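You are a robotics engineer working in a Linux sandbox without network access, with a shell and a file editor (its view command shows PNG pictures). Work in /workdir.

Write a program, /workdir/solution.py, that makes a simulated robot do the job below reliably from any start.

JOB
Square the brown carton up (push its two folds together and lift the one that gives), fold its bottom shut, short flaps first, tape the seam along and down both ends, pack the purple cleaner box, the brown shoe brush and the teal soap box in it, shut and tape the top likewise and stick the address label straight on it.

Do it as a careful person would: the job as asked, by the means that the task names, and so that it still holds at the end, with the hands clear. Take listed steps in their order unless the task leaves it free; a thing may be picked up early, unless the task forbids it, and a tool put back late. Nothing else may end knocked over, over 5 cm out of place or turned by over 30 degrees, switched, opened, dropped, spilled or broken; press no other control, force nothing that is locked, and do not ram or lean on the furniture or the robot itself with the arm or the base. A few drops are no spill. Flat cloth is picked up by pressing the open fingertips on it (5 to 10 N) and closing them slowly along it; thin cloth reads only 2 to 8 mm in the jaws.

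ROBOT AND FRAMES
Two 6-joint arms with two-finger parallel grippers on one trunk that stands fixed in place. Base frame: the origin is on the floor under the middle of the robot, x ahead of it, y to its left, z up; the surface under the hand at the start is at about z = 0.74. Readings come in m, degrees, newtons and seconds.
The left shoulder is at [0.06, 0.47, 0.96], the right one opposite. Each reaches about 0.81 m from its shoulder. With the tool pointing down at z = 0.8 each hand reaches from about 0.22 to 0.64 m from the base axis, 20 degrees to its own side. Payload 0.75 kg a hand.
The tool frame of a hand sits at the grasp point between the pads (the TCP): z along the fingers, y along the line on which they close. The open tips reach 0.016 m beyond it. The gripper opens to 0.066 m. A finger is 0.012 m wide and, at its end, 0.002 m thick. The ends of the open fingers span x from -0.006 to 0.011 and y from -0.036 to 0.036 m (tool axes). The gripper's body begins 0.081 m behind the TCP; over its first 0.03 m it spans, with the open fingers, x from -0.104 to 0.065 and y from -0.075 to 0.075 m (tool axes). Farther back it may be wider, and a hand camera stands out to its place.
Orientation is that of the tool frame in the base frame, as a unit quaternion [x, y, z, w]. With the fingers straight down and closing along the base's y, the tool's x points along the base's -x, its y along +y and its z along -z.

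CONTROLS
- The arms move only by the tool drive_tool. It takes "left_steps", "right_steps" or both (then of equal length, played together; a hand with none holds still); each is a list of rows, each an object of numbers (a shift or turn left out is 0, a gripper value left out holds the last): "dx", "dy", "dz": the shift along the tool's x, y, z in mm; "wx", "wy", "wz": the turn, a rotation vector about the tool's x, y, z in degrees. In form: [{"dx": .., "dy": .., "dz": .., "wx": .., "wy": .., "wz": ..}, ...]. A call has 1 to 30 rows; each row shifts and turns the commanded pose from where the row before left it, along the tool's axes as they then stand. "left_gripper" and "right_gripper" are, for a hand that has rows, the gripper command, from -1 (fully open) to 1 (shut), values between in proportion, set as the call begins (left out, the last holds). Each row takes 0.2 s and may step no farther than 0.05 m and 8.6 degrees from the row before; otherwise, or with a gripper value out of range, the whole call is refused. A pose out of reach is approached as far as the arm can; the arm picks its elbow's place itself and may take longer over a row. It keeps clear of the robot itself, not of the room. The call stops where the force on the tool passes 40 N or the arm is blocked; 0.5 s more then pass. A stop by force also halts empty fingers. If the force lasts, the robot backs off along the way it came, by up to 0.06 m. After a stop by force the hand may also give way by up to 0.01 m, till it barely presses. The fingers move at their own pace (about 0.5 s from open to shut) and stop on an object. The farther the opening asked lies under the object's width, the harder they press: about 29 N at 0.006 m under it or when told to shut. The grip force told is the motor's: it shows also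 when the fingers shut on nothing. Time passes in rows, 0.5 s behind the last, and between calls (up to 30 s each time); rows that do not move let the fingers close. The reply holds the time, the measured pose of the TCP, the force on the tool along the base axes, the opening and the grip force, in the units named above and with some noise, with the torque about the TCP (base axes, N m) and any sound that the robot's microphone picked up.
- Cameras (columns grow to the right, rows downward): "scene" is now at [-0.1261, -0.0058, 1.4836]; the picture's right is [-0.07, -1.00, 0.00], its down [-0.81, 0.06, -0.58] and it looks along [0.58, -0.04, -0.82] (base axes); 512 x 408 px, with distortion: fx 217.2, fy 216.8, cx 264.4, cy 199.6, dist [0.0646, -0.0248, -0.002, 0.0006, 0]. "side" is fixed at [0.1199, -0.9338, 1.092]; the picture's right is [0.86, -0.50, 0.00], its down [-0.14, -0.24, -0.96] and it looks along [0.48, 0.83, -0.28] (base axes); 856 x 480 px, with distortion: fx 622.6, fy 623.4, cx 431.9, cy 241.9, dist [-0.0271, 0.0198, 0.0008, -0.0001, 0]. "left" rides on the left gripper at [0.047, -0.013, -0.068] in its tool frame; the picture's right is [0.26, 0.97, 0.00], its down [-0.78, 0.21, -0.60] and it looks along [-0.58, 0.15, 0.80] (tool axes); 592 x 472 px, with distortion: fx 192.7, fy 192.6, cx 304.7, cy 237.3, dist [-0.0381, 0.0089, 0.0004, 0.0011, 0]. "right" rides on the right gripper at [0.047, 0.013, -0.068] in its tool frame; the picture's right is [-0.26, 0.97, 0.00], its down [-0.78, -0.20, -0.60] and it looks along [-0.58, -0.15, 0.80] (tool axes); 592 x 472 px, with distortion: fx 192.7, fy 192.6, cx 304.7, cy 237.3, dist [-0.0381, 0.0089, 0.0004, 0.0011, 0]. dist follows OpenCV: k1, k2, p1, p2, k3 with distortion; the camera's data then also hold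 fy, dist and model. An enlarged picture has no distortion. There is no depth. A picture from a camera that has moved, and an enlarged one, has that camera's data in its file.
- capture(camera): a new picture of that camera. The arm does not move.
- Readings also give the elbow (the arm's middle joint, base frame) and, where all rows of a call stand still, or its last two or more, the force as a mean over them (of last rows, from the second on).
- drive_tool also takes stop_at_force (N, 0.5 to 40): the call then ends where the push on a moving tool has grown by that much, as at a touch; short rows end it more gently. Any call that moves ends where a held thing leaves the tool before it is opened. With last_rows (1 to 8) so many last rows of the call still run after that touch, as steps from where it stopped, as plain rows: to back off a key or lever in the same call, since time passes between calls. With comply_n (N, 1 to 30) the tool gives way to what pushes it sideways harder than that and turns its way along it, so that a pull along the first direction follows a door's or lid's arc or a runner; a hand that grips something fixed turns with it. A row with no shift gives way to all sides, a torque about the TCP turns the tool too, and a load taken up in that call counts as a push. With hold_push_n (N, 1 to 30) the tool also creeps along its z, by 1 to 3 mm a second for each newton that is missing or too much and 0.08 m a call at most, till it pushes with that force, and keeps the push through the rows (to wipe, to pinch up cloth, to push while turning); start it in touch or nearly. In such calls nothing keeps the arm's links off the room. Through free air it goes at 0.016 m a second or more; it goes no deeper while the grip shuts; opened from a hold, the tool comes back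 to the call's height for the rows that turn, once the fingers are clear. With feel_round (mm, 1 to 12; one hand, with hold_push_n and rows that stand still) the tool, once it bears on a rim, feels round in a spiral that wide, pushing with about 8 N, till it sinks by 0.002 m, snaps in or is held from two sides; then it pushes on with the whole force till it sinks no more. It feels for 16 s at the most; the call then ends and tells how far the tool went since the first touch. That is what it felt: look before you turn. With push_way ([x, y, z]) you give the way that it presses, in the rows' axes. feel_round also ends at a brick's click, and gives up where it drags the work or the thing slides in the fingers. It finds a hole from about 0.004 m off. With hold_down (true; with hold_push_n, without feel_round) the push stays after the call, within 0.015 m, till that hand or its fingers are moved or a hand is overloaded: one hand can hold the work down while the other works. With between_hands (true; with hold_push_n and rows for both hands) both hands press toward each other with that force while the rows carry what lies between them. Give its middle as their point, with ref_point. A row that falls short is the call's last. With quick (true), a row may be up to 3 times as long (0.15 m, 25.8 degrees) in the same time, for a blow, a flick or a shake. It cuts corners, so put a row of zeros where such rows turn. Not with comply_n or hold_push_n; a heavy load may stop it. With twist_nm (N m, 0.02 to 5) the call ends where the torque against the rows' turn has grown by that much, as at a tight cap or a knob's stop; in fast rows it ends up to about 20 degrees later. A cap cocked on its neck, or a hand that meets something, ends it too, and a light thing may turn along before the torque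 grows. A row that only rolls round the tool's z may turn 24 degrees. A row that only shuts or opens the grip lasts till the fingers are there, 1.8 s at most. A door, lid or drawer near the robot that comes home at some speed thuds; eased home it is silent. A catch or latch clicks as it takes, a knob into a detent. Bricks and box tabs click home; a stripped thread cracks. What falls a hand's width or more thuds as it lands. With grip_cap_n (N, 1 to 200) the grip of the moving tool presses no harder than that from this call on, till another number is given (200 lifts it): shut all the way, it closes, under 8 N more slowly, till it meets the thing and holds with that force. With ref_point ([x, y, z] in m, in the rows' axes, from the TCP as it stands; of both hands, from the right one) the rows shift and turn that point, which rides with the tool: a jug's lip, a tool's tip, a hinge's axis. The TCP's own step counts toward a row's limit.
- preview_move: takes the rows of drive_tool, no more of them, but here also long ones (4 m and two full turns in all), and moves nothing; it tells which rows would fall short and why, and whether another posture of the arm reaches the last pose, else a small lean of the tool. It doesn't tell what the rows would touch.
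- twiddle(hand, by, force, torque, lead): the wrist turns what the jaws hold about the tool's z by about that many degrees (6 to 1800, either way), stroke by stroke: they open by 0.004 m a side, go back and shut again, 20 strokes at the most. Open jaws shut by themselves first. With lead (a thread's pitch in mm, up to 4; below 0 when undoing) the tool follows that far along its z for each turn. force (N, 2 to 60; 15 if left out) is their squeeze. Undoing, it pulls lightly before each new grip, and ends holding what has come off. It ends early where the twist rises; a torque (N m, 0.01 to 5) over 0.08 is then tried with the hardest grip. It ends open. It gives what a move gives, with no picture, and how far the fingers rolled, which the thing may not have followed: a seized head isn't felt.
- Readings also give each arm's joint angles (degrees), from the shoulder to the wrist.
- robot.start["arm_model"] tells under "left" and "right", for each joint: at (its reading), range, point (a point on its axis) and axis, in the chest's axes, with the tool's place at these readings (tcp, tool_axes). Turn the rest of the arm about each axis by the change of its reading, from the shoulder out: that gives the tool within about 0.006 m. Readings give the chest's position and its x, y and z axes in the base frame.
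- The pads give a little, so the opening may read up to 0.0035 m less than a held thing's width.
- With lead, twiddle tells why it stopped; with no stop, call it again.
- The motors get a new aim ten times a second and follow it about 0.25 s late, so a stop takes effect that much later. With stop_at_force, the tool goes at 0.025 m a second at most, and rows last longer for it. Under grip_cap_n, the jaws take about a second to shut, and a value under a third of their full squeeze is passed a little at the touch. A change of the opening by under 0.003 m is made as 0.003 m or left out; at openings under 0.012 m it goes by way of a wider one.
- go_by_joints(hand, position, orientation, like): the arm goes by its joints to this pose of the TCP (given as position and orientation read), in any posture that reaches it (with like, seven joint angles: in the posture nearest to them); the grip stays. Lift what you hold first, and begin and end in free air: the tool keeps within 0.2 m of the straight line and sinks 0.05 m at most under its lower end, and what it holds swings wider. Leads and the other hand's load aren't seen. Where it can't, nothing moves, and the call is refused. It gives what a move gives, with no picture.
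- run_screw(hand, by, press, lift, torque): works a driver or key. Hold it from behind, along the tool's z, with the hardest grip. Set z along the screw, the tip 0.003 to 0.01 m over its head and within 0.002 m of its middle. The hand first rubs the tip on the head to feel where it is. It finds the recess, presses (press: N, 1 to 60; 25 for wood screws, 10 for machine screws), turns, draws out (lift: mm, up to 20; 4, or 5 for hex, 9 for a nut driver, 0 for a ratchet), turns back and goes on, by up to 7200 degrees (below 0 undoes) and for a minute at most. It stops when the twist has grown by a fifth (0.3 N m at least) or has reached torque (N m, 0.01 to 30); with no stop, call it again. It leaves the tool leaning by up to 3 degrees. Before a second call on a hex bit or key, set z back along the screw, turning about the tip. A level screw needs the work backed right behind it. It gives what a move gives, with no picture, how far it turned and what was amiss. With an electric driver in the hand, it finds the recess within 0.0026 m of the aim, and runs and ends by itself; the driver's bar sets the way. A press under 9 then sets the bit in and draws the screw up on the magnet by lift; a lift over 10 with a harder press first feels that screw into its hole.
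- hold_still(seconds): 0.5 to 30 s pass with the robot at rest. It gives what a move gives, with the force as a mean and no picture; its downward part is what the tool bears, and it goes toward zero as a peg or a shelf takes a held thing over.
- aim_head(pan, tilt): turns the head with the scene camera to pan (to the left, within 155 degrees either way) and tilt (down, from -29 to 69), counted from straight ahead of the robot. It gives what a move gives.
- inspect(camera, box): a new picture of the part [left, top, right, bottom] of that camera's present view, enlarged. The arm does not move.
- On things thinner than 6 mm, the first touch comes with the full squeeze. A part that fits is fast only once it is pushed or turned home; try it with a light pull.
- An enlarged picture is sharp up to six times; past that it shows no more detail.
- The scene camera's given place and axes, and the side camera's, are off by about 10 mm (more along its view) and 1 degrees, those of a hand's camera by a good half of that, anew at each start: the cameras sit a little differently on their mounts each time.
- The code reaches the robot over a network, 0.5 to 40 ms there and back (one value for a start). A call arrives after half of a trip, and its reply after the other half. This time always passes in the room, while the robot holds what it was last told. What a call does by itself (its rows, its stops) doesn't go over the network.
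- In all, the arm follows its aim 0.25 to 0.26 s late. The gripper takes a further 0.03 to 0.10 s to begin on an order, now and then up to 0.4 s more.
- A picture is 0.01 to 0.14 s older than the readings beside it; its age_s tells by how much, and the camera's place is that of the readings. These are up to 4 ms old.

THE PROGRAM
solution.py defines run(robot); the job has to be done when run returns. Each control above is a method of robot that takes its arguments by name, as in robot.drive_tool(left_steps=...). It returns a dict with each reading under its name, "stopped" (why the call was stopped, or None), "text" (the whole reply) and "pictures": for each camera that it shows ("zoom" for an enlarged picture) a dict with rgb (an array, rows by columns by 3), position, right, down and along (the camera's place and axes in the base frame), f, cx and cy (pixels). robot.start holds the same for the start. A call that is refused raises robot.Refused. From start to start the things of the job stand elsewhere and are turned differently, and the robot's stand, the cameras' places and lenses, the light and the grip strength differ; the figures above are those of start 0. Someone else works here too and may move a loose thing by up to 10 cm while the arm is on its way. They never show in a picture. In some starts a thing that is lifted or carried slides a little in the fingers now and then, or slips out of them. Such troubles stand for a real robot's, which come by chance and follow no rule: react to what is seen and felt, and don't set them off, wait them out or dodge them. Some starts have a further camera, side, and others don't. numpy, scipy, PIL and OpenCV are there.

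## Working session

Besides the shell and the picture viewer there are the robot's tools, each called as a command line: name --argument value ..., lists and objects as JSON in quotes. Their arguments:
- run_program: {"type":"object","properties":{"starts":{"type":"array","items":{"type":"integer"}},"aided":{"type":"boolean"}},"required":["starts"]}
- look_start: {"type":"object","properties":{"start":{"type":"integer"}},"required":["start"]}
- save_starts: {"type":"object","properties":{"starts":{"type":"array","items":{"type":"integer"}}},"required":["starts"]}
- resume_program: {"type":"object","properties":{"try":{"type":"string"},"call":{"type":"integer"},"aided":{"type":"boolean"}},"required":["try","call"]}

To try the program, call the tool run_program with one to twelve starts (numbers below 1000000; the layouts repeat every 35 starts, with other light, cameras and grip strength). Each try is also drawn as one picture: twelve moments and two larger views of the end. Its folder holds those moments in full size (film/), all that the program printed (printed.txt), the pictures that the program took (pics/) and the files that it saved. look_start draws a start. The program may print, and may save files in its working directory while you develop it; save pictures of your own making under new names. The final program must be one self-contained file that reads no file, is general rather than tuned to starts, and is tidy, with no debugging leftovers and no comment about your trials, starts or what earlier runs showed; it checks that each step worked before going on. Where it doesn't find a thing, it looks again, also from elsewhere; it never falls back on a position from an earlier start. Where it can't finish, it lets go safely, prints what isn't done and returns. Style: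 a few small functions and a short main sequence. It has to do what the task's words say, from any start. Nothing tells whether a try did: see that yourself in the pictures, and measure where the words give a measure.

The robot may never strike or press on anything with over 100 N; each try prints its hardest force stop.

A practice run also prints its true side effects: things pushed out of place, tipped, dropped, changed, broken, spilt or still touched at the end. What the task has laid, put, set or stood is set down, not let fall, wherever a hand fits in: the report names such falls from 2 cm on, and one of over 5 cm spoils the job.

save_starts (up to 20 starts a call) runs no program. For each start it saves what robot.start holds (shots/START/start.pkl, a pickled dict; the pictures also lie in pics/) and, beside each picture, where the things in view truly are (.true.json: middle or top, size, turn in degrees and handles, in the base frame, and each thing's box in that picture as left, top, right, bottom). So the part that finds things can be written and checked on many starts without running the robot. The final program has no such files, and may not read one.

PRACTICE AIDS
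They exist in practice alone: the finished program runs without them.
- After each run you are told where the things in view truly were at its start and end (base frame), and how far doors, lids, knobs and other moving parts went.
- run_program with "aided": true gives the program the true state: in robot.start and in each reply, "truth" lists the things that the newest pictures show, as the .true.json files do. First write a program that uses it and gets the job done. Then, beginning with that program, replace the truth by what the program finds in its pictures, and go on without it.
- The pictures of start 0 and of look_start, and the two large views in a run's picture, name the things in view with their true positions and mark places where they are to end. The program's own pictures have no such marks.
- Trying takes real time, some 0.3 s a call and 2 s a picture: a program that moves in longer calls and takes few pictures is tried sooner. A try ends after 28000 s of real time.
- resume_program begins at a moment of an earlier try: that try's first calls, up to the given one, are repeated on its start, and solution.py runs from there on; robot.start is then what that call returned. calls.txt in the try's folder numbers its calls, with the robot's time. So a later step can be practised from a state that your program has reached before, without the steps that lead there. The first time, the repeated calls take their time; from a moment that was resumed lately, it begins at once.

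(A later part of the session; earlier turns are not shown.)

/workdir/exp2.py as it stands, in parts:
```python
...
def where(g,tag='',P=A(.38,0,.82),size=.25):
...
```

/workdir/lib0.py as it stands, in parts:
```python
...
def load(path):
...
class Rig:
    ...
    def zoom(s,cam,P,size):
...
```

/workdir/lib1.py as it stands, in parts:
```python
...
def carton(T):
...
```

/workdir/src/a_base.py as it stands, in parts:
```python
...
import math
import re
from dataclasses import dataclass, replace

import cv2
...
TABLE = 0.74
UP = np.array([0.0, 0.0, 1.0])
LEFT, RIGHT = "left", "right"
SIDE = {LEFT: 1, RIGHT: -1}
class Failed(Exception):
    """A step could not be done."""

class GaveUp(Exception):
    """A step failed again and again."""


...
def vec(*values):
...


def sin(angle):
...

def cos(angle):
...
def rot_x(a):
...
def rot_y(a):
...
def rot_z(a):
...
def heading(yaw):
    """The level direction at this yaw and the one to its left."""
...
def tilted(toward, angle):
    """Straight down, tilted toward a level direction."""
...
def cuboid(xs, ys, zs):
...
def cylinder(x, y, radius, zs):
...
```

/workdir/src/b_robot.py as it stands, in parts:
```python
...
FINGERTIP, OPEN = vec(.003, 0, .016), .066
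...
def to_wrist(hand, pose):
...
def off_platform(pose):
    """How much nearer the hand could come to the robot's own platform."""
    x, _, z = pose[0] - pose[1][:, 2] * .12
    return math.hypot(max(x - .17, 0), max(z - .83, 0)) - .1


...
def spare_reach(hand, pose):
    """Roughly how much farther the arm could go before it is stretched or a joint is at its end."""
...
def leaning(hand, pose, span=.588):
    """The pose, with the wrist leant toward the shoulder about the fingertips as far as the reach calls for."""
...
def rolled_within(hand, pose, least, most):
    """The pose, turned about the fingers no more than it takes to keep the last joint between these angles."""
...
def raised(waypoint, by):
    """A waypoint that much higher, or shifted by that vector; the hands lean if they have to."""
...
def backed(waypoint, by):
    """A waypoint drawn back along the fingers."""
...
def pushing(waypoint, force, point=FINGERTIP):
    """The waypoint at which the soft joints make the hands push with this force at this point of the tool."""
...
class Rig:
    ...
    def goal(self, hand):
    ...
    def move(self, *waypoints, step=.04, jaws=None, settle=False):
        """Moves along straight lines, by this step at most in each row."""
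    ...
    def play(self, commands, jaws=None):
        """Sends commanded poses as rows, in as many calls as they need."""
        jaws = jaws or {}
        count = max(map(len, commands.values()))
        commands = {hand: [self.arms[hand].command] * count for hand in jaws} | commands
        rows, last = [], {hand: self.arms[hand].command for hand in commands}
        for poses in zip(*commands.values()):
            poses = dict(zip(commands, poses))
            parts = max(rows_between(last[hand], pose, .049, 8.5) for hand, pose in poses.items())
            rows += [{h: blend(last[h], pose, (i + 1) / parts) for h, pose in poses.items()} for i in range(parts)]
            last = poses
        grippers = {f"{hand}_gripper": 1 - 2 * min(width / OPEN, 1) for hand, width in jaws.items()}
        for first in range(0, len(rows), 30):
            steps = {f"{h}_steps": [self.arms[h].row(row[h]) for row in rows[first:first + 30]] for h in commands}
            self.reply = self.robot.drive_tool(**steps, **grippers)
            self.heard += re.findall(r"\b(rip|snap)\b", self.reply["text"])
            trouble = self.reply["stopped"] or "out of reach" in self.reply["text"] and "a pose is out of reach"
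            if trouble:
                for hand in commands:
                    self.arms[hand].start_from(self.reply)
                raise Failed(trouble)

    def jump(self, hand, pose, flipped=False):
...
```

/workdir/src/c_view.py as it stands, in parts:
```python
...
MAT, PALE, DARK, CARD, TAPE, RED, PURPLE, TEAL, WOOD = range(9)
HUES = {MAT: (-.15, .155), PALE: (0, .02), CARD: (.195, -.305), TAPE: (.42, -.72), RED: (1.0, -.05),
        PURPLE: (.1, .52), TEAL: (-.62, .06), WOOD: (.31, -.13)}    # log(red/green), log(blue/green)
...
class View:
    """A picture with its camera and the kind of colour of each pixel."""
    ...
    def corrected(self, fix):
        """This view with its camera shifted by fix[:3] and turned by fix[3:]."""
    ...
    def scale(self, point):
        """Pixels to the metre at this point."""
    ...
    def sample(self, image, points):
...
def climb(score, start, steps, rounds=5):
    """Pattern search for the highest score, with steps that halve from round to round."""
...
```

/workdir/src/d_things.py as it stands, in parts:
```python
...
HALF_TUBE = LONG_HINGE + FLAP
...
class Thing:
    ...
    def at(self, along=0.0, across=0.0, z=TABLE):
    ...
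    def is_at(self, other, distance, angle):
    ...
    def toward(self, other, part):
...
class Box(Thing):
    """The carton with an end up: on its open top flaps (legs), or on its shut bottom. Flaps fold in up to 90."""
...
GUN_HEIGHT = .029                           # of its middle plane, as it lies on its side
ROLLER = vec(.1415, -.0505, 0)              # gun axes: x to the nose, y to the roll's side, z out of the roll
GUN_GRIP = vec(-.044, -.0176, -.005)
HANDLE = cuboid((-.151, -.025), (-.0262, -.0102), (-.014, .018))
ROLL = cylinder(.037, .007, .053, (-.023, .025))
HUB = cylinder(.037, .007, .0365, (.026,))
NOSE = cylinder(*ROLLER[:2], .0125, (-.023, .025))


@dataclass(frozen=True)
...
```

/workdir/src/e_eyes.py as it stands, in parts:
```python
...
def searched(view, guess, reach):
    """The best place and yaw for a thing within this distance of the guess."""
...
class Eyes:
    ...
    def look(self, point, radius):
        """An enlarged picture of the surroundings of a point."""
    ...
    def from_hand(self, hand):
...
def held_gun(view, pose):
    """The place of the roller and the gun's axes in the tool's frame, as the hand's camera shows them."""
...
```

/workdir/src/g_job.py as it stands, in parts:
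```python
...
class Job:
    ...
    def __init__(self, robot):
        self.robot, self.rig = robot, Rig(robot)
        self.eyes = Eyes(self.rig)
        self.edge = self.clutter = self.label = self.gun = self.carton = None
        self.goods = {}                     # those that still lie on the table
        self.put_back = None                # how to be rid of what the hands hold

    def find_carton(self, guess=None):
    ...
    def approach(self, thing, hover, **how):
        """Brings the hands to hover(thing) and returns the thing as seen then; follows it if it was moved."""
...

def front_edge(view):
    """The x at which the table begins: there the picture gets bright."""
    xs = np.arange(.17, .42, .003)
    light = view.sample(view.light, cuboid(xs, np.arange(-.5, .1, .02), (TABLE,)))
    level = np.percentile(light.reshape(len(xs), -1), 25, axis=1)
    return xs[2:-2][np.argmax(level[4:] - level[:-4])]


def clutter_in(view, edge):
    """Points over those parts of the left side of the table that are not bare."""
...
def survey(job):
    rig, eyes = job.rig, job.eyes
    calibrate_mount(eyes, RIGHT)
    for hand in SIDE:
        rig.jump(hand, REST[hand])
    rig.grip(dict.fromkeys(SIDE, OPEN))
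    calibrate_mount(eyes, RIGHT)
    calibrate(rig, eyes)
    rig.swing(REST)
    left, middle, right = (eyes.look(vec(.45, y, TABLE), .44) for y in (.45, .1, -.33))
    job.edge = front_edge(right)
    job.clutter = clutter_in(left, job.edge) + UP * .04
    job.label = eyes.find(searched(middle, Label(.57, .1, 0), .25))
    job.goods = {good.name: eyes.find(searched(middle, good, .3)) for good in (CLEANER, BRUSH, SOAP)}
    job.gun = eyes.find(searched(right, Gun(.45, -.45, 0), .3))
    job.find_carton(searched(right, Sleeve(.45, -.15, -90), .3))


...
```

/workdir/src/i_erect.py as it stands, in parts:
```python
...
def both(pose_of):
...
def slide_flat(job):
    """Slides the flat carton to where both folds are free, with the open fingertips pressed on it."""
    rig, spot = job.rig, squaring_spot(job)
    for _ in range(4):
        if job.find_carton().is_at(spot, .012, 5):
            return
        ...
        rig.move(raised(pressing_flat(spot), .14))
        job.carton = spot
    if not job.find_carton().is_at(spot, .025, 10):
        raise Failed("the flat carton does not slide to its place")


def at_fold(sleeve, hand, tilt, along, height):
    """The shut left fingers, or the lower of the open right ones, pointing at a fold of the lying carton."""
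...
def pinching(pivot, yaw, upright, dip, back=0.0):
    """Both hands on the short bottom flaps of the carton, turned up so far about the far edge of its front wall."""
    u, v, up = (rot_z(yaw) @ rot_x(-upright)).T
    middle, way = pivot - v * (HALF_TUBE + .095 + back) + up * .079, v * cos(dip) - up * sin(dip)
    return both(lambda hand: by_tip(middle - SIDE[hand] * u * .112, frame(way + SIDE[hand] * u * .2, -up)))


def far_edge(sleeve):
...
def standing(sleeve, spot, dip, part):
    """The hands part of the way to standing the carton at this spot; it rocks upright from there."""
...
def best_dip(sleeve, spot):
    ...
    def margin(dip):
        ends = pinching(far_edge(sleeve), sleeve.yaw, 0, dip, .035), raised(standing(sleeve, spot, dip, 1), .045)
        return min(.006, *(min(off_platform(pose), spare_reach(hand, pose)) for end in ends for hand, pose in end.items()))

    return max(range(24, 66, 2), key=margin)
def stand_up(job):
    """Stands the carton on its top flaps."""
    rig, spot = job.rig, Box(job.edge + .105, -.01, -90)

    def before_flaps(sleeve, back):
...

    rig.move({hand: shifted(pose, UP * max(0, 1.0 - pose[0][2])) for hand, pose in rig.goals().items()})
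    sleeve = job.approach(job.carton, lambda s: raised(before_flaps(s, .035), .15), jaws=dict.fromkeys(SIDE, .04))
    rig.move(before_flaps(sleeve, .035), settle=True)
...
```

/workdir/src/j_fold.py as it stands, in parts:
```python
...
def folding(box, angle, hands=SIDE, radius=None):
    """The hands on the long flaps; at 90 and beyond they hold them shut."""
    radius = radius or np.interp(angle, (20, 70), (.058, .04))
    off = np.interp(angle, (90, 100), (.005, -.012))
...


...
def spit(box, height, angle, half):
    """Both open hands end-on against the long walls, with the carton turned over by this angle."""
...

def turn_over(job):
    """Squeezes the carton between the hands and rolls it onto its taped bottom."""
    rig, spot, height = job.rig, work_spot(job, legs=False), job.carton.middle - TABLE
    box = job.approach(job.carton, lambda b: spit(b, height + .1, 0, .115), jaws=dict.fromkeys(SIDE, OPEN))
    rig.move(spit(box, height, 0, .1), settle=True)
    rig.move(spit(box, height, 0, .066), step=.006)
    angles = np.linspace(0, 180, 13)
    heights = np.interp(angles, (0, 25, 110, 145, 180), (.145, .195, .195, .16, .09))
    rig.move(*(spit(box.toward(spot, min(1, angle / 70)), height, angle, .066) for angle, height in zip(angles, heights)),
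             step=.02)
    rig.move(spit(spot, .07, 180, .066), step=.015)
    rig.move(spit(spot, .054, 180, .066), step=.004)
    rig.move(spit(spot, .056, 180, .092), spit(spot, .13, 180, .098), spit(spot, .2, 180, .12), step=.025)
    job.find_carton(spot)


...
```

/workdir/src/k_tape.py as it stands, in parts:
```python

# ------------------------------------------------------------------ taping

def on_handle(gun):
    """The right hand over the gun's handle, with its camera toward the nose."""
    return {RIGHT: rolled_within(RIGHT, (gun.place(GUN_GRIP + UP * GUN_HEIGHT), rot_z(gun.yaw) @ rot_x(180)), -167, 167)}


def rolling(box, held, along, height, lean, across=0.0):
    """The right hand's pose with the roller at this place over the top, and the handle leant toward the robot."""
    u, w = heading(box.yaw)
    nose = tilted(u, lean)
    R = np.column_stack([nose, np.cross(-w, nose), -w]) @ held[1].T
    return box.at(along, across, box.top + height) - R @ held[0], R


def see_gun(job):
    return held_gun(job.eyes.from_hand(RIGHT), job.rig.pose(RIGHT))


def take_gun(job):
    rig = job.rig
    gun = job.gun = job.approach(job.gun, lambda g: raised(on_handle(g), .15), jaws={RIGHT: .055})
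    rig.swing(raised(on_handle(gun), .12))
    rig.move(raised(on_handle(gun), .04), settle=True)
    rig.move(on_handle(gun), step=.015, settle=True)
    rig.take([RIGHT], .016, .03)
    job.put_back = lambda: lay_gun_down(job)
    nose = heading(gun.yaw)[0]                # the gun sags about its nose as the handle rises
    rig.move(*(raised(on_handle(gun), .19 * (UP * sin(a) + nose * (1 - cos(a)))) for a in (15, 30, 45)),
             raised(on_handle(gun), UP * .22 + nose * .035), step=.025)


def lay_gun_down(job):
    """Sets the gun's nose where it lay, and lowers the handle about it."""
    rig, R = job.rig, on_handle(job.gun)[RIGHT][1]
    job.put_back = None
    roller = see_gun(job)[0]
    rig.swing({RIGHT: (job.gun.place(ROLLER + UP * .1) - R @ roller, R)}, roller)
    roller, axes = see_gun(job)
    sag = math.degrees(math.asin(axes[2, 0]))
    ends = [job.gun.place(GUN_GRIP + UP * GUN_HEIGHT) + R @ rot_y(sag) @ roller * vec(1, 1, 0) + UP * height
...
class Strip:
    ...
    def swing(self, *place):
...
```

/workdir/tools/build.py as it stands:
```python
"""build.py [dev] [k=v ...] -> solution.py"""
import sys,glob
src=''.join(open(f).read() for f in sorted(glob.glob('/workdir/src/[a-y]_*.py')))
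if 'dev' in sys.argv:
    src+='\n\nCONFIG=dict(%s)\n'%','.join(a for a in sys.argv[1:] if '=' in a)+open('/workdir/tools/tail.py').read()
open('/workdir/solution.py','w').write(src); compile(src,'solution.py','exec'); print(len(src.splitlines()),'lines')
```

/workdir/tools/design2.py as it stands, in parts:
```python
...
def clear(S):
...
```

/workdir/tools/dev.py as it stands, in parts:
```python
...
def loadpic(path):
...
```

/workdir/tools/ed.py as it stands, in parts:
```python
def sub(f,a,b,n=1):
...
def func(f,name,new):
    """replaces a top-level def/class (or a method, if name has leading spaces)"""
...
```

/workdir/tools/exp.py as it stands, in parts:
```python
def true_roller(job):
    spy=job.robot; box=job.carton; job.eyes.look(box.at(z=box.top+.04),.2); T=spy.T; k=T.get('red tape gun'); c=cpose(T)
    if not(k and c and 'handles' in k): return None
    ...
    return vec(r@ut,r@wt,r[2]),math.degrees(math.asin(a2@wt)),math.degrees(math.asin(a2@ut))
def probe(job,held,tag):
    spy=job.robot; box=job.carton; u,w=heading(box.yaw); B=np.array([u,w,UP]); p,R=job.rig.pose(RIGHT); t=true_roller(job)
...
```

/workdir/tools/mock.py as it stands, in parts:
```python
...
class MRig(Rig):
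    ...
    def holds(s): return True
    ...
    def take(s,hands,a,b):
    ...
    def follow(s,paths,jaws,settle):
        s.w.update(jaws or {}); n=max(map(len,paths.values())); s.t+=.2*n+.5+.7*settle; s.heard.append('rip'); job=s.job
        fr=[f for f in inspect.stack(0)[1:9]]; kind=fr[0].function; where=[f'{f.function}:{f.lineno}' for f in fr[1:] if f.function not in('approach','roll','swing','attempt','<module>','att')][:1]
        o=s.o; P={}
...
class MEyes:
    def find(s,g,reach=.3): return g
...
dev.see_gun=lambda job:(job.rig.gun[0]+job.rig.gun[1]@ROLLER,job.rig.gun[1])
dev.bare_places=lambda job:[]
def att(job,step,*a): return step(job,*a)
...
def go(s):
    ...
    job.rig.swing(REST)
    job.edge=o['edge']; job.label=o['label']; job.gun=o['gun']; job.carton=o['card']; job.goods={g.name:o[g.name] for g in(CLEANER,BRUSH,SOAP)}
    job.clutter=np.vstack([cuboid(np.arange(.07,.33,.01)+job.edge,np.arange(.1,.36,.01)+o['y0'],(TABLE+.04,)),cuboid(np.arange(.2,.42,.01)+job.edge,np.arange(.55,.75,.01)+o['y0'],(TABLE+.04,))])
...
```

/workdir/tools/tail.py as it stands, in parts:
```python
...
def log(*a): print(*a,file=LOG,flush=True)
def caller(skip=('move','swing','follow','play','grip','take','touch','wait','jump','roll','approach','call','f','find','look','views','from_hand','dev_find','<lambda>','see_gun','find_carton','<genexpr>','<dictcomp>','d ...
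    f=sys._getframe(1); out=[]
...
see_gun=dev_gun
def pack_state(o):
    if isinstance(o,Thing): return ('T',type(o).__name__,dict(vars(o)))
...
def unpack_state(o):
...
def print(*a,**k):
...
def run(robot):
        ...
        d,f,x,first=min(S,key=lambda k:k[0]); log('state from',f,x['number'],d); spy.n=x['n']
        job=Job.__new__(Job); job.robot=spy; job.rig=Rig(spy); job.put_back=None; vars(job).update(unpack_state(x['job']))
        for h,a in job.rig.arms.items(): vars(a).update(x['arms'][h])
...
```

run_program --starts '[5]' --aided true

```text
start 5: the program ran to its end; ended at 7 s after 112 calls; force stops 0; side effects: none; picture: runs/077_start5/film.png
truly, at the start (base frame, m): brown carton middle [0.474, -0.001, 0.742], turned -88.0 degrees; purple cleaner box middle [0.288, 0.168, 0.761], turned -93.0 degrees; brown carton inside top [0.434, -0.002, 0.818], turned -88.0 degrees; brown shoe brush middle [0.436, 0.203, 0.756], turned -80.0 degrees; teal soap box middle [0.297, 0.042, 0.754], turned -168.0 degrees; address label middle [0.595, 0.175, 0.815], turned -94.0 degrees; brown carton front bottom flap middle [0.39, -0.003, 0.742], turned to 0.0 degrees (shut 90.0, open 0.0); brown carton back bottom flap middle [0.394, -0.153, 0.751], turned to 0.0 degrees (shut 90.0, open 0.0); brown carton left bottom flap middle [0.393, 0.032, 0.748], turned to 0.0 degrees (shut 90.0, open 0.0); brown carton left wall middle [0.473, 0.034, 0.748], turned to 2.0 degrees (shut 90.0, open 0.0); brown carton back wall middle [0.478, -0.151, 0.751], turned to 178.0 degrees (shut 90.0, open 0.0); label feeder middle [0.633, 0.172, 0.777], turned -94.0 degrees; brown carton left top flap middle [0.553, 0.036, 0.748], turned to 0.0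 degrees (shut 90.0, open 0.0); brown carton front top flap middle [0.557, 0.001, 0.742], turned to 0.0 degrees (shut 90.0, open 0.0); brown carton back top flap middle [0.561, -0.149, 0.751], turned to 0.0 degrees (shut 90.0, open 0.0); folded teal t-shirt middle [0.428, 0.513, 0.771], turned -89.0 degrees
truly, at the end (base frame, m): brown carton middle [0.474, -0.001, 0.742], turned -88.0 degrees; purple cleaner box middle [0.288, 0.168, 0.761], turned -93.0 degrees; brown carton inside top [0.434, -0.002, 0.818], turned -88.0 degrees; brown shoe brush middle [0.436, 0.203, 0.756], turned -80.0 degrees; teal soap box middle [0.297, 0.042, 0.754], turned -168.0 degrees; address label middle [0.595, 0.175, 0.815], turned -94.0 degrees; red tape gun middle [0.424, -0.369, 0.769], turned -7.0 degrees; yellow knob middle [0.313, -0.582, 0.75], turned 90.0 degrees; brown carton back bottom flap middle [0.394, -0.153, 0.751], turned to 0.0 degrees (shut 90.0, open 0.0); folded teal t-shirt middle [0.428, 0.513, 0.771], turned -89.0 degrees; red toe brush middle [0.404, -0.635, 0.786], turned -90.0 degrees; brown carton left bottom flap middle [0.393, 0.032, 0.748], turned to 0.0 degrees (shut 90.0, open 0.0); folded teal t-shirt middle [0.431, 0.517, 0.75], turned -91.0 degrees; brown carton back wall middle [0.478, -0.151, 0.751], turned to 178.0 degrees (shut 90.0, open 0.0); yellow knob middle [0.313, -0.65, 0.75], turned 90.0 degrees; brown carton front bottom flap middle [0.39, -0.003, 0.742], turned to 0.0 degrees (shut 90.0, open 0.0)
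truly, parts that move: brown carton front bottom flap turns from 90 (shut) to 0 (open) degrees: 0 at the start, 0 to 0 on the way, 0 at the end; brown carton back bottom flap turns from 90 (shut) to 0 (open) degrees: 0 at the start, 0 to 0 on the way, 0 at the end; brown carton left bottom flap turns from 90 (shut) to 0 (open) degrees: 0 at the start, 0 to 0 on the way, 0 at the end; brown carton left wall turns from 90 (shut) to 0 (open) degrees: 2 at the start, 2 to 2 on the way, 2 at the end; brown carton back wall turns from 90 (shut) to 0 (open) degrees: 178 at the start, 178 to 178 on the way, 178 at the end; brown carton left top flap turns from 90 (shut) to 0 (open) degrees: 0 at the start, 0 to 0 on the way, 0 at the end; brown carton front top flap turns from 90 (shut) to 0 (open) degrees: 0 at the start, 0 to 0 on the way, 0 at the end; brown carton back top flap turns from 90 (shut) to 0 (open) degrees: 0 at the start, 0 to 0 on the way, 0 at the end
```

```bash
cat /workdir/runs/077_start5/log.txt | cut -c1-330
```

```text
left hand would fall short: row 2 (row 2: the arm would meet the robot's body; short by 0.071 m and 0.0 degrees; no clear posture reaches the last pose from here)
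left 0.0 42 0.205:2/0.841 0.225:2/0.835 0.245:2/0.835 0.265:2/0.834 0.285:2/0.778 0.315:free
left 0.0 48 0.207:2/0.839 0.227:2/0.826 0.247:2/0.825 0.267:2/0.825 0.287:free 0.317:free
left 0.0 54 0.208:2/0.837 0.228:2/0.822 0.248:2/0.817 0.268:2/0.814 0.288:free 0.318:free
left 0.0 60 0.210:2/0.836 0.230:2/0.818 0.250:2/0.808 0.270:2/0.803 0.290:free 0.320:free
left 0.0 66 0.211:2/0.834 0.231:2/0.814 0.251:2/0.800 0.271:free 0.291:free 0.321:free
left 0.0 72 0.213:2/0.836 0.233:2/0.811 0.253:2/0.789 0.273:free 0.293:free 0.323:free
right hand would fall short: row 2 (row 2: the arm would meet the robot's body; short by 0.071 m and 0.0 degrees; no clear posture reaches the last pose from here)
right -0.1 42 0.205:2/0.841 0.225:2/0.835 0.245:2/0.835 0.265:2/0.834 0.285:2/0.778 0.315:free
right -0.1 48 0.207:2/0.839 0.227:2/0.826 0.247:2/0.825 0.267:2/0.825 0.287:free 0.317:free
right -0.1 54 0.208:2/0.837 0.228:2/0.822 0.248:2/0.817 0.268:2/0.814 0.288:free 0.318:free
right -0.1 60 0.210:2/0.836 0.230:2/0.817 0.250:2/0.808 0.270:2/0.803 0.290:free 0.320:free
right -0.1 66 0.211:2/0.834 0.231:2/0.814 0.251:2/0.800 0.271:free 0.291:free 0.321:free
right -0.1 72 0.213:2/0.836 0.233:2/0.811 0.253:2/0.789 0.273:free 0.293:free 0.323:free
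right hand would fall short: row 2 (row 2: the arm would meet the robot's body; short by 0.07 m and 0.0 degrees; no clear posture reaches the last pose from here)
right 0.04 42 0.205:2/0.840 0.225:2/0.834 0.245:2/0.834 0.265:2/0.835 0.285:2/0.777 0.315:free
right 0.04 48 0.207:2/0.839 0.227:2/0.826 0.247:2/0.825 0.267:2/0.825 0.287:free 0.317:free
right 0.04 54 0.208:2/0.837 0.228:2/0.822 0.248:2/0.816 0.268:2/0.813 0.288:free 0.318:free
right 0.04 60 0.210:2/0.836 0.230:2/0.818 0.250:2/0.808 0.270:2/0.802 0.290:free 0.320:free
right 0.04 66 0.211:2/0.834 0.231:2/0.814 0.251:2/0.800 0.271:free 0.291:free 0.321:free
right 0.04 72 0.213:2/0.836 0.233:2/0.811 0.253:2/0.787 0.273:free 0.293:free 0.323:free
```

```bash
cd /workdir/tools; cat ed.py
cat > /tmp/e1.py <<'E'
from ed import *
sub('a_base','''class GaveUp(Exception):''','''class Stopped(Failed):
    """A move ended because the hand pushed too hard."""


class GaveUp(Exception):''')
sub('a_base','import re\n','import re\nfrom contextlib import suppress\n')
sub('b_robot','max(z - .83, 0)) - .1','max(z - .83, 0)) - .09')
sub('b_robot','''                raise Failed(trouble)
''','''                raise (Stopped if "force" in trouble else Failed)(trouble)
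''')
func('g_job','front_edge','''def front_edge(view):
    """The x at which the table begins: there the mat begins, and is brighter than its own front face."""
    xs = np.arange(.17, .42, .003)
    grid = cuboid(xs, np.arange(-.44, .06, .02), (TABLE,))
    on_mat, light = (view.sample(image, grid).reshape(len(xs), -1) for image in (view.kind == MAT, view.light))
    first = xs[np.argmax(on_mat.mean(1) > .3)]
    level = np.percentile(light, 25, axis=1)
    return xs[2:-2][np.argmax((level[4:] - level[:-4]) * (np.abs(xs[2:-2] - first - .005) < .018))]
''')
sub('i_erect','is_at(spot, .012, 5)','is_at(spot, .012, 8)')
sub('i_erect','''middle, way = pivot - v * (HALF_TUBE + .095 + back) + up * .079, v''','''middle, way = pivot - v * (HALF_TUBE + .095 + back) + up * (.079 + back), v''')
sub('i_erect','''        ends = pinching(far_edge(sleeve), sleeve.yaw, 0, dip, .035), raised(standing(sleeve, spot, dip, 1), .045)
        return min(.006, *(min(off_platform(pose), spare_reach(hand, pose)) for end in ends for hand, pose in end.items()))
''','''        poses = [*pinching(far_edge(sleeve), sleeve.yaw, 0, dip).items(), *standing(sleeve, spot, dip, 1).items()]
        return min(.012, *(min(off_platform(pose), spare_reach(hand, pose)) for hand, pose in poses))
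''')
sub('i_erect','Box(job.edge + .105, -.01, -90)','Box(job.edge + .105, 0, -90)')
sub('i_erect','raised(before_flaps(s, .035), .15)','raised(before_flaps(s, .035), .12)')
sub('j_fold','np.interp(angle, (20, 70), (.058, .04))','np.interp(angle, (20, 60, 90), (.058, .042, .03))')
sub('j_fold','''    rig.move(spit(spot, .07, 180, .066), step=.015)
    rig.move(spit(spot, .054, 180, .066), step=.004)
    rig.move(spit(spot, .056, 180, .092), spit(spot, .13, 180, .098), spit(spot, .2, 180, .12), step=.025)
''','''    job.carton = spot
    with suppress(Stopped):
        rig.move(squeezing(spot, .072, 180), step=.015)
        rig.move(squeezing(spot, .056, 180), step=.004)
    rig.move(spit(spot, .056, 180, .092), spit(spot, .13, 180, .098), spit(spot, .2, 180, .12), step=.025)
''')
sub('j_fold','''    rig.move(spit(box, height, 0, .066), step=.006)
''','''    rig.move(squeezing(box, height, 0), step=.006)
''')
sub('j_fold','''    rig.move(*(spit(box.toward(spot, min(1, angle / 70)), height, angle, .066) for angle, height in zip(angles, heights)),
''','''    rig.move(*(squeezing(box.toward(spot, min(1, angle / 70)), height, angle) for angle, height in zip(angles, heights)),
''')
sub('j_fold','''def turn_over(job):
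    """Squeezes the carton between the hands and rolls it onto its taped bottom."""
''','''def squeezing(box, height, angle):
    w, touching = heading(box.yaw)[1], spit(box, height, angle, .079)
    return both(lambda hand: pushing(touching, -SIDE[hand] * w * 11)[hand])


def turn_over(job):
    """Squeezes the carton between the hands and rolls it onto its taped bottom."""
    if not job.carton.legs:
        return
''')
E
PYTHONPATH=. python /tmp/e1.py; cat > t15.py <<'E'
from dev import *
import glob
for f in sorted(glob.glob('/workdir/runs/07[134]_start*')):
    st=pickle.load(open(f+'/states.pkl','rb')); fix=st[-1]['eyes'][0]; F=sorted(glob.glob(f+'/pics/*zoom.png'))
    print(f[-12:],round(front_edge(View(loadpic(F[20])).corrected(fix)),3),end='; ')
L=pickle.load(open('layouts.pkl','rb'))
print([(s,round(front_edge(View(pickle.load(open(f'/workdir/shots/{s}/start.pkl','rb'))['pictures']['scene'])),3),round(L[s]['edge'],2)) for s in range(35)])
b=Box(.356,-.08,-19); u,w=heading(-19)
for a,h in((0,.121),(90,.195),(180,.06)):
    s=squeezing(b,h,a); t=spit(b,h,a,.079); print(a,[np.round(1000*np.array([u,w,UP])@(by[0]+by[1]@FINGERTIP-t[k][0]-t[k][1]@FINGERTIP),1) for k,by in s.items()])
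E
python t15.py | sed 's/np.float64//g'
```

```text
def sub(f,a,b,n=1):
    f='/workdir/src/'+f if '/' not in f else f
    import glob; f=glob.glob(f+'*')[0] if not f.endswith('.py') else f
    s=open(f).read(); assert s.count(a)==n,(f,a,s.count(a)); open(f,'w').write(s.replace(a,b))
def func(f,name,new):
    """replaces a top-level def/class (or a method, if name has leading spaces)"""
    import glob,re; f=glob.glob('/workdir/src/'+f+'*')[0]; s=open(f).read(); ind=len(name)-len(name.lstrip()); name=name.strip()
    m=re.search(r'^'+' '*ind+r'(def|class) '+name+r'\b',s,re.M); assert m,name
    e=re.search(r'\n+(?= {0,%d}\S)'%ind,s[m.end():]); end=m.end()+e.start() if e else len(s.rstrip('\n'))
    if new: s=s[:m.start()]+new.strip('\n')+s[end:]
    else: s=s[:m.start()]+s[end:].lstrip('\n')
    open(f,'w').write(s)
/071_start22 0.245; s/071_start5 0.239; s/073_start1 0.239; /073_start10 0.239; /073_start22 0.248; s/073_start5 0.239; /074_start22 0.248; s/074_start5 0.239; s/074_start6 0.338; [(0, (0.245), 0.23), (1, (0.245), 0.23), (2, (0.251), 0.23), (3, (0.242), 0.23), (4, (0.248), 0.23), (5, (0.254), 0.28), (6, (0.338), 0.33), (7, (0.26), 0.28), (8, (0.242), 0.23), (9, (0.239), 0.23), (10, (0.215), 0.23), (11, (0.215), 0.23), (12, (0.308), 0.33), (13, (0.224), 0.23), (14, (0.182), 0.23), (15, (0.245), 0.23), (16, (0.245), 0.23), (17, (0.245), 0.23), (18, (0.23), 0.23), (19, (0.263), 0.28), (20, (0.242), 0.23), (21, (0.248), 0.23), (22, (0.245), 0.23), (23, (0.218), 0.23), (24, (0.296), 0.28), (25, (0.242), 0.23), (26, (0.272), 0.28), (27, (0.239), 0.23), (28, (0.284), 0.28), (29, (0.29), 0.28), (30, (0.248), 0.23), (31, (0.293), 0.28), (32, (0.275), 0.28), (33, (0.239), 0.23), (34, (0.242), 0.23)]
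0 [array([-6.4, -9.8,  4. ]), array([1.1, 4.6, 5.6])]
90 [array([ -5.8, -10. ,   1.1]), array([-1.6,  3.4,  2.8])]
180 [array([ -6.3, -10. ,   4.6]), array([1.5, 5. , 6.1])]
```

```bash
cd /workdir/tools; cat > /tmp/e2.py <<'E'
from ed import *
sub('j_fold','-SIDE[hand] * w * 11','-SIDE[hand] * w * 15')
sub('d_things','''NOSE = cylinder(*ROLLER[:2], .0125, (-.023, .025))
''','''NOSE = cylinder(*ROLLER[:2], .0125, (-.023, .025))
BAND = np.vstack([NOSE, ROLL[[21, 51]]])
''')
sub('g_job','self.gun = self.carton = None','self.gun = self.gun_place = self.carton = None')
sub('g_job','job.gun = eyes.find(searched(right, Gun','job.gun = job.gun_place = eyes.find(searched(right, Gun')
open('/workdir/src/e_eyes.py','a').write('''

def lined_up(view, pose, held):
    """The held gun, shifted and swung sideways till it matches the head camera's picture."""
    roller, axes = pose[0] + pose[1] @ held[0], pose[1] @ held[1]
    seen = np.where(view.kind == DARK, 0, np.clip((view.hue[..., 0] - .26) / .05, -1, 1)).astype(np.float32)
    area = (.01 * view.scale(roller)) ** 2

    def gun(x):
        return roller + axes[:, 2] * x[0], axes @ rot_y(x[1])

    def score(x):
        p, R = gun(x)
        solids = [(solid - ROLLER) @ R.T + p + view.axes[:, 1] * x[2] for solid in (HANDLE, ROLL, HUB, BAND)]
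        return view.score(seen, solids) / area - (x[2] / .005) ** 2

    p, R = gun(climb(score, (0, 0, 0), (.006, 2, .004), 4))
    return pose[1].T @ (p - pose[0]), pose[1].T @ R
''')
open('/workdir/src/k_tape.py','w').write('''

# ------------------------------------------------------------------ taping

def on_handle(gun, angle=0, reach=ROLLER[0] - GUN_GRIP[0]):
    """The right hand on the gun's handle, with the handle raised by this angle about the nose."""
    grip = GUN_GRIP + vec(ROLLER[0] - GUN_GRIP[0] - reach * cos(angle), 0, GUN_HEIGHT + reach * sin(angle))
    return {RIGHT: rolled_within(RIGHT, (gun.place(grip), rot_z(gun.yaw) @ rot_x(180)), -167, 167)}


def rolling(box, held, along, height, lean, across=0.0):
    """The right hand's pose with the roller at this place over the top, and the handle leant toward the robot."""
    u, w = heading(box.yaw)
    nose = tilted(u, lean)
    R = np.column_stack([nose, np.cross(-w, nose), -w]) @ held[1].T
    return box.at(along, across, box.top + height) - R @ held[0], R


def see_gun(job):
    return held_gun(job.eyes.from_hand(RIGHT), job.rig.pose(RIGHT))


def take_gun(job):
    rig = job.rig
    gun = job.gun = job.approach(job.gun, lambda g: raised(on_handle(g), .15), jaws={RIGHT: .055})
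    rig.swing(raised(on_handle(gun), .12))
    rig.move(raised(on_handle(gun), .04), settle=True)
    rig.move(on_handle(gun), step=.015, settle=True)
    rig.take([RIGHT], .016, .03)
    job.put_back = lambda: lay_gun_down(job)
    rig.move(*(on_handle(gun, angle) for angle in (15, 30, 45)), raised(on_handle(gun, 40), .1), step=.025)


def lay_gun_down(job):
    """Sets the gun's nose where it lay, and lowers the handle about it."""
    rig, place = job.rig, job.gun_place
    job.put_back, job.gun = None, place
    rig.swing(raised(on_handle(place, 40), .07), see_gun(job)[0])
    ahead, _, below = see_gun(job)[0]
    angle, reach = math.degrees(math.atan2(below, ahead)), math.hypot(ahead, below)
    rig.move(raised(on_handle(place, angle, reach), .03), settle=True)
    with suppress(Stopped):
        rig.move(*(raised(on_handle(place, angle * part, reach), .003) for part in (1, .5, 0)), step=.01)
    rig.grip({RIGHT: .055})
    rig.move(raised(on_handle(place, 0, reach), .16), step=.03)


class Strip:
    """Leads the roller over a shut carton, from its far end toward the robot."""

    def __init__(self, job):
        self.job, self.rig, self.held = job, job.rig, see_gun(job)

    def pose(self, along, height, lean, across=0.0):
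        """The handle leans more than asked where the reach calls for it."""
        for more in range(0, 20, 2):
            pose = rolling(self.job.carton, self.held, along, height, lean + more, across)
            if along < 0 or np.linalg.norm(to_wrist(RIGHT, pose)) < .597:
                break
        return {RIGHT: leaning(RIGHT, pose, .599)}

    def roll(self, *places, step=.007, settle=False):
        """Returns whether tape was heard to come off the roll."""
        self.rig.heard.clear()
        self.rig.move(*(self.pose(*place) for place in places), step=step, settle=settle)
        return "rip" in self.rig.heard

    def line_up(self):
        pose = self.rig.pose(RIGHT)
        self.held = lined_up(self.job.eyes.look(pose[0] + pose[1] @ self.held[0] * .3, .22), pose, self.held)

    def hover(self, *place):
        """Brings the roller to a place in free air, and makes up for how the gun has shifted in the jaws."""
        self.rig.swing(self.pose(*place), self.held[0])
        self.held = see_gun(self.job)
        self.line_up()
        self.roll(place, step=.03, settle=True)

    def tack(self):
        """Shuts the right flap with the roller and holds both flaps with a short piece, torn off upward."""
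        self.hover(.045, .13, 0, -.02)
        self.hover(.045, .075, 0, -.017)
        stuck = self.roll((.045, .04, 0, -.015), (.045, -.01, 0, -.008), (-.005, -.01, 0, -.006), step=.008)
        self.roll((0, .15, 0), step=.025)
        return stuck

    def far_end(self, deeper):
        self.hover(.15, .06, 0)
        self.roll((.147, -.035, -4), step=.035, settle=True)
        stuck = self.roll((.093 - deeper, -.035, -8), (.093 - deeper, -.008, -8))
        self.roll((.116, .002, -5), (.116, .03, 0))
        return stuck

    def seam(self):
        """The arm gives way sideways as it presses; that is measured and made up for as the roller goes."""
        self.hover(.098, .035, 0)
        give, w = .006, heading(self.job.carton.yaw)[1]
        for along in np.linspace(.098, -.1, 5):
            self.roll((along, -.009, 0, -give), step=.008)
            self.line_up()
            (p, R), (goal, aimed) = self.rig.pose(RIGHT), self.rig.goal(RIGHT)
            give = np.clip((p - goal + (R - aimed) @ self.held[0]) @ w, 0, .012)
        self.roll((-.1, .03, 0), step=.012)

    def near_end(self, deeper):
        self.hover(-.11, .04, 68)
        self.roll((-.14, .02, 68), (-.14, -.008, 68), step=.01)
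        self.roll((-.098 + deeper, -.006, 70))
        self.roll((-.15, -.006, 70), step=.012)

    def tear_off(self):
        """Draws the tape over the blade, and takes the gun out of the head camera's way."""
        self.rig.move(raised({RIGHT: self.rig.goal(RIGHT)}, .14), step=.025)
        self.held = see_gun(self.job)
        self.rig.swing(self.pose(0, .15, 0, -.16), self.held[0])
        self.held = see_gun(self.job)


def bare_places(job):
    """Which of the seam and the near end show no tape: it is redder than the card beside it."""
    box = job.carton
    view = job.eyes.look(box.at(z=box.top), .2)
    redness = np.where(view.light > .15, view.hue[..., 0], np.nan)

    def shows(along, height, *acrosses):
        return view.sample(redness, np.array([box.at(along, across, box.top + height) for across in acrosses]))

    def bare(along, height):
        card = np.nanmedian(np.append(shows(along, height, -.06, -.05, .05, .06), HUES[CARD][0]))
        return np.median(shows(along, height, -.007, -.004, .004, .007)) < card + .05

    places = {"seam": [(along, 0) for along in np.linspace(-.096, .096, 17)], "near end": [(-.114, -.02)]}
    return {name for name, points in places.items() if any(bare(*point) for point in points)}


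def tape(job):
    """Tapes the seam and both ends of the carton, which the left hand holds."""
    rig = job.rig
    take_gun(job)
    job.find_carton()
    strip = Strip(job)
    if not (strip.tack() or strip.tack()):
        raise Failed("the tape does not take")
    job.find_carton(replace(job.carton, right=90))
    bare = {"far end", "seam", "near end"}
    for deeper in (0, .004, .008, .012):
        if "far end" in bare and strip.far_end(deeper):
            bare.remove("far end")
        if "seam" in bare:
            strip.seam()
        if "near end" in bare:
            strip.near_end(deeper)
        strip.tear_off()
        job.find_carton()
        bare = bare & {"far end"} | bare_places(job)
        if not bare:
            break
    lay_gun_down(job)
    lifted = raised({LEFT: rig.goal(LEFT)}, .035)
    rig.move(lifted, raised(backed(lifted, .07), .02), step=.02)
    if bare:
        raise Failed("no tape on the " + " and the ".join(sorted(bare)))
''')
s=open('tail.py').read()
a=open('exp.py').read(); a=a[:a.index('def probe')].replace("job.eyes.look(box.at(z=box.top+.04),.2); ","")
s=s.replace("def pack_state(o):",a+'''_line=Strip.line_up; LINES=[]
def dev_line(self):
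    job=self.job; before=self.held; _line(self); spy=job.robot; box=job.carton; u,w=heading(box.yaw); B=np.array([u,w,UP]); p,R=job.rig.pose(RIGHT); t=true_roller(job)
    f=lambda h:f"{np.round(1000*B@(p+R@h[0]-box.at(z=box.top))).astype(int)} {math.degrees(math.asin(R@h[1][:,0]@w)):.0f}"
    log(f'     line pic{spy.pics} {f(before)} > {f(self.held)}',t and f"TRUE{np.round(1000*t[0]).astype(int)} {t[1]:.0f} lean{t[2]:.0f}")
    LINES.append((spy.pics,job.eyes.fix,job.eyes.whole.white,(p,R),before,vars(box),t)); pickle.dump(LINES,open('lines.pkl','wb'))
Strip.line_up=dev_line
_bare=bare_places
def bare_places(job):
    b=_bare(job); log(f'     bare pic{job.robot.pics}',b); return b
def pack_state(o):''').replace("'dev_gun')","'dev_gun','hover','line_up','dev_line')")
s=s.replace("vars(job).update(unpack_state(x['job']))","vars(job).update(unpack_state(x['job'])); job.gun_place=getattr(job,'gun_place',job.gun)")
open('tail.py','w').write(s); open('exp.py','w').write('')
sub('/workdir/tools/mock.py',"dev.bare_places=lambda job:[]","dev.bare_places=lambda job:set(); dev.Strip.line_up=lambda s:None")
sub('/workdir/tools/mock.py',"job.gun=o['gun'];","job.gun=job.gun_place=o['gun'];")
sub('/workdir/tools/mock.py',"'approach','roll',","'approach','roll','hover',")
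E
PYTHONPATH=. python /tmp/e2.py; time python mock.py "range(35)" | sed 's/np.float64//g' | cut -c1-170
```

```text
0 0.23 sq -0.11 [(-0.09, (-20.0)), (-0.09, (-24.0))] 623 
1 0.23 sq 0.03 [(-0.09, (-20.0)), (-0.05, (-20.0))] 614 
2 0.23 sq -0.07 [(-0.07, (-12.0)), (-0.09, (-16.0))] 628 drawn
3 0.23 sq -0.11 [(-0.09, (-20.0)), (-0.07, (-20.0))] 625 
4 0.23 sq -0.11 [(-0.09, (-20.0)), (-0.07, (-20.0))] 625 
5 0.23000000000000004 sq 0.03 [(-0.07, (-20.0)), (-0.01, (-20.0))] 619 
6 0.33 sq -0.11 [(-0.07, (-20.0)), (-0.01, (-20.0))] 632 drawn
7 0.23000000000000004 sq -0.02 [(-0.09, (-20.0)), (-0.05, (-20.0))] 634 drawn
8 0.23 sq -0.05 [(-0.09, (-20.0)), (-0.05, (-20.0))] 612 
9 0.23 sq -0.11 [(-0.09, (-20.0)), (-0.07, (-20.0))] 610 
10 0.23 sq -0.11 [(-0.07, (-20.0)), (-0.05, (-16.0))] 638 drawn
11 0.23 sq 0.02 [(-0.09, (-20.0)), (-0.03, (-20.0))] 608 
12 0.28 sq -0.09 [(-0.07, (-16.0)), (-0.05, (-12.0))] 629 drawn
13 0.23 sq -0.05 [(-0.09, (-20.0)), (-0.05, (-20.0))] 626 
14 0.23 sq -0.11 [(-0.09, (-20.0)), (-0.07, (-20.0))] 624 
15 0.23 sq 0.01 [(-0.09, (-20.0)), (-0.05, (-20.0))] 617 
16 0.23 sq -0.11 [(-0.09, (-20.0)), (-0.07, (-20.0))] 620 
17 0.23 sq -0.08 [(-0.09, (-16.0)), (-0.07, (-16.0))] 616 
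18 0.23 sq -0.02 [(-0.09, (-16.0)), (-0.05, (-16.0))] 615 
19 0.23000000000000004 sq -0.11 [(-0.09, (-20.0)), (-0.07, (-16.0))] 630 
20 0.23 sq -0.11 [(-0.09, (-20.0)), (-0.07, (-20.0))] 626 
21 0.23 sq -0.06 [(-0.05, (-20.0)), (-0.05, (-16.0))] 616 
22 0.23 sq -0.11 [(-0.09, (-20.0)), (-0.09, (-20.0))] 622 
23 0.23 sq -0.11 [(-0.09, (-20.0)), (-0.03, (-20.0))] 627 
24 0.28 sq -0.06 [(-0.07, (-16.0)), (-0.05, (-12.0))] 617 
25 0.23 sq -0.11 [(-0.07, (-20.0)), (-0.05, (-16.0))] 626 
26 0.28 sq -0.05 [(-0.07, (-16.0)), (-0.05, (-12.0))] 616 
27 0.23 sq 0.01 [(-0.09, (-20.0)), (-0.03, (-20.0))] 627 drawn
28 0.28 sq -0.11 [(-0.09, (-20.0)), (-0.05, (-20.0))] 620 
29 0.28 sq -0.09 [(-0.09, (-16.0)), (-0.07, (-16.0))] 634 drawn
30 0.23 sq -0.11 [(-0.09, (-20.0)), (-0.07, (-20.0))] 636 drawn
31 0.28 sq -0.11 [(-0.09, (-20.0)), (-0.05, (-20.0))] 620 
32 0.28 sq -0.11 [(-0.09, (-20.0)), (-0.05, (-20.0))] 621 
33 0.23 sq -0.11 [(-0.07, (-20.0)), (-0.05, (-16.0))] 636 drawn
34 0.23 sq -0.11 [(-0.09, (-20.0)), (-0.09, (-24.0))] 626 
touch:24 move tablel 35 [(0, -1), (1, -1), (2, -1)]
touch:24 move tabler 35 [(0, -1), (1, -1), (2, -1)]
hold_shut:84 move stepr 6 [(5, 2), (11, 3), (23, 3)]
stick_label:54 move hands 35 [(0, 2), (1, 2), (2, 2)]
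touch:24 move goodsl 9 [(2, 0), (6, 0), (7, 0)]
take_gun:31 move leafletG 4 [(2, -5), (2, -5), (17, -2)]
lay_gun_down:43 move leafletG 2 [(2, 1), (2, 1)]
take_good:53 swing cartonl 1 [(11, 3)]
take_good:59 move feederl 2 [(23, 3), (20, 4)]
take_label:21 move clutterl 1 [(21, 2)]
take_label:22 move clutterl 1 [(21, 2)]
set_down:70 move limitl 1 [(29, 4)]
take_good:62 move stepl 1 [(29, -1)]
real	2m4.740s
user	3m38.176s
sys	0m0.163s
```

```bash
cd /workdir/tools; python build.py dev 'snap="turn_over open_top pack set_down crease_top shut_top hold_shut take_label stick_label tack far_end near_end lay_gun_down"'; python fake.py 5 x 2>&1 | tail -3
```

```text
1955 lines
park: the cleaner box did not get to its place
park: the cleaner box did not get to its place
Not done: clear the work place; square the carton up; stand it on its top flaps; fold the 
```

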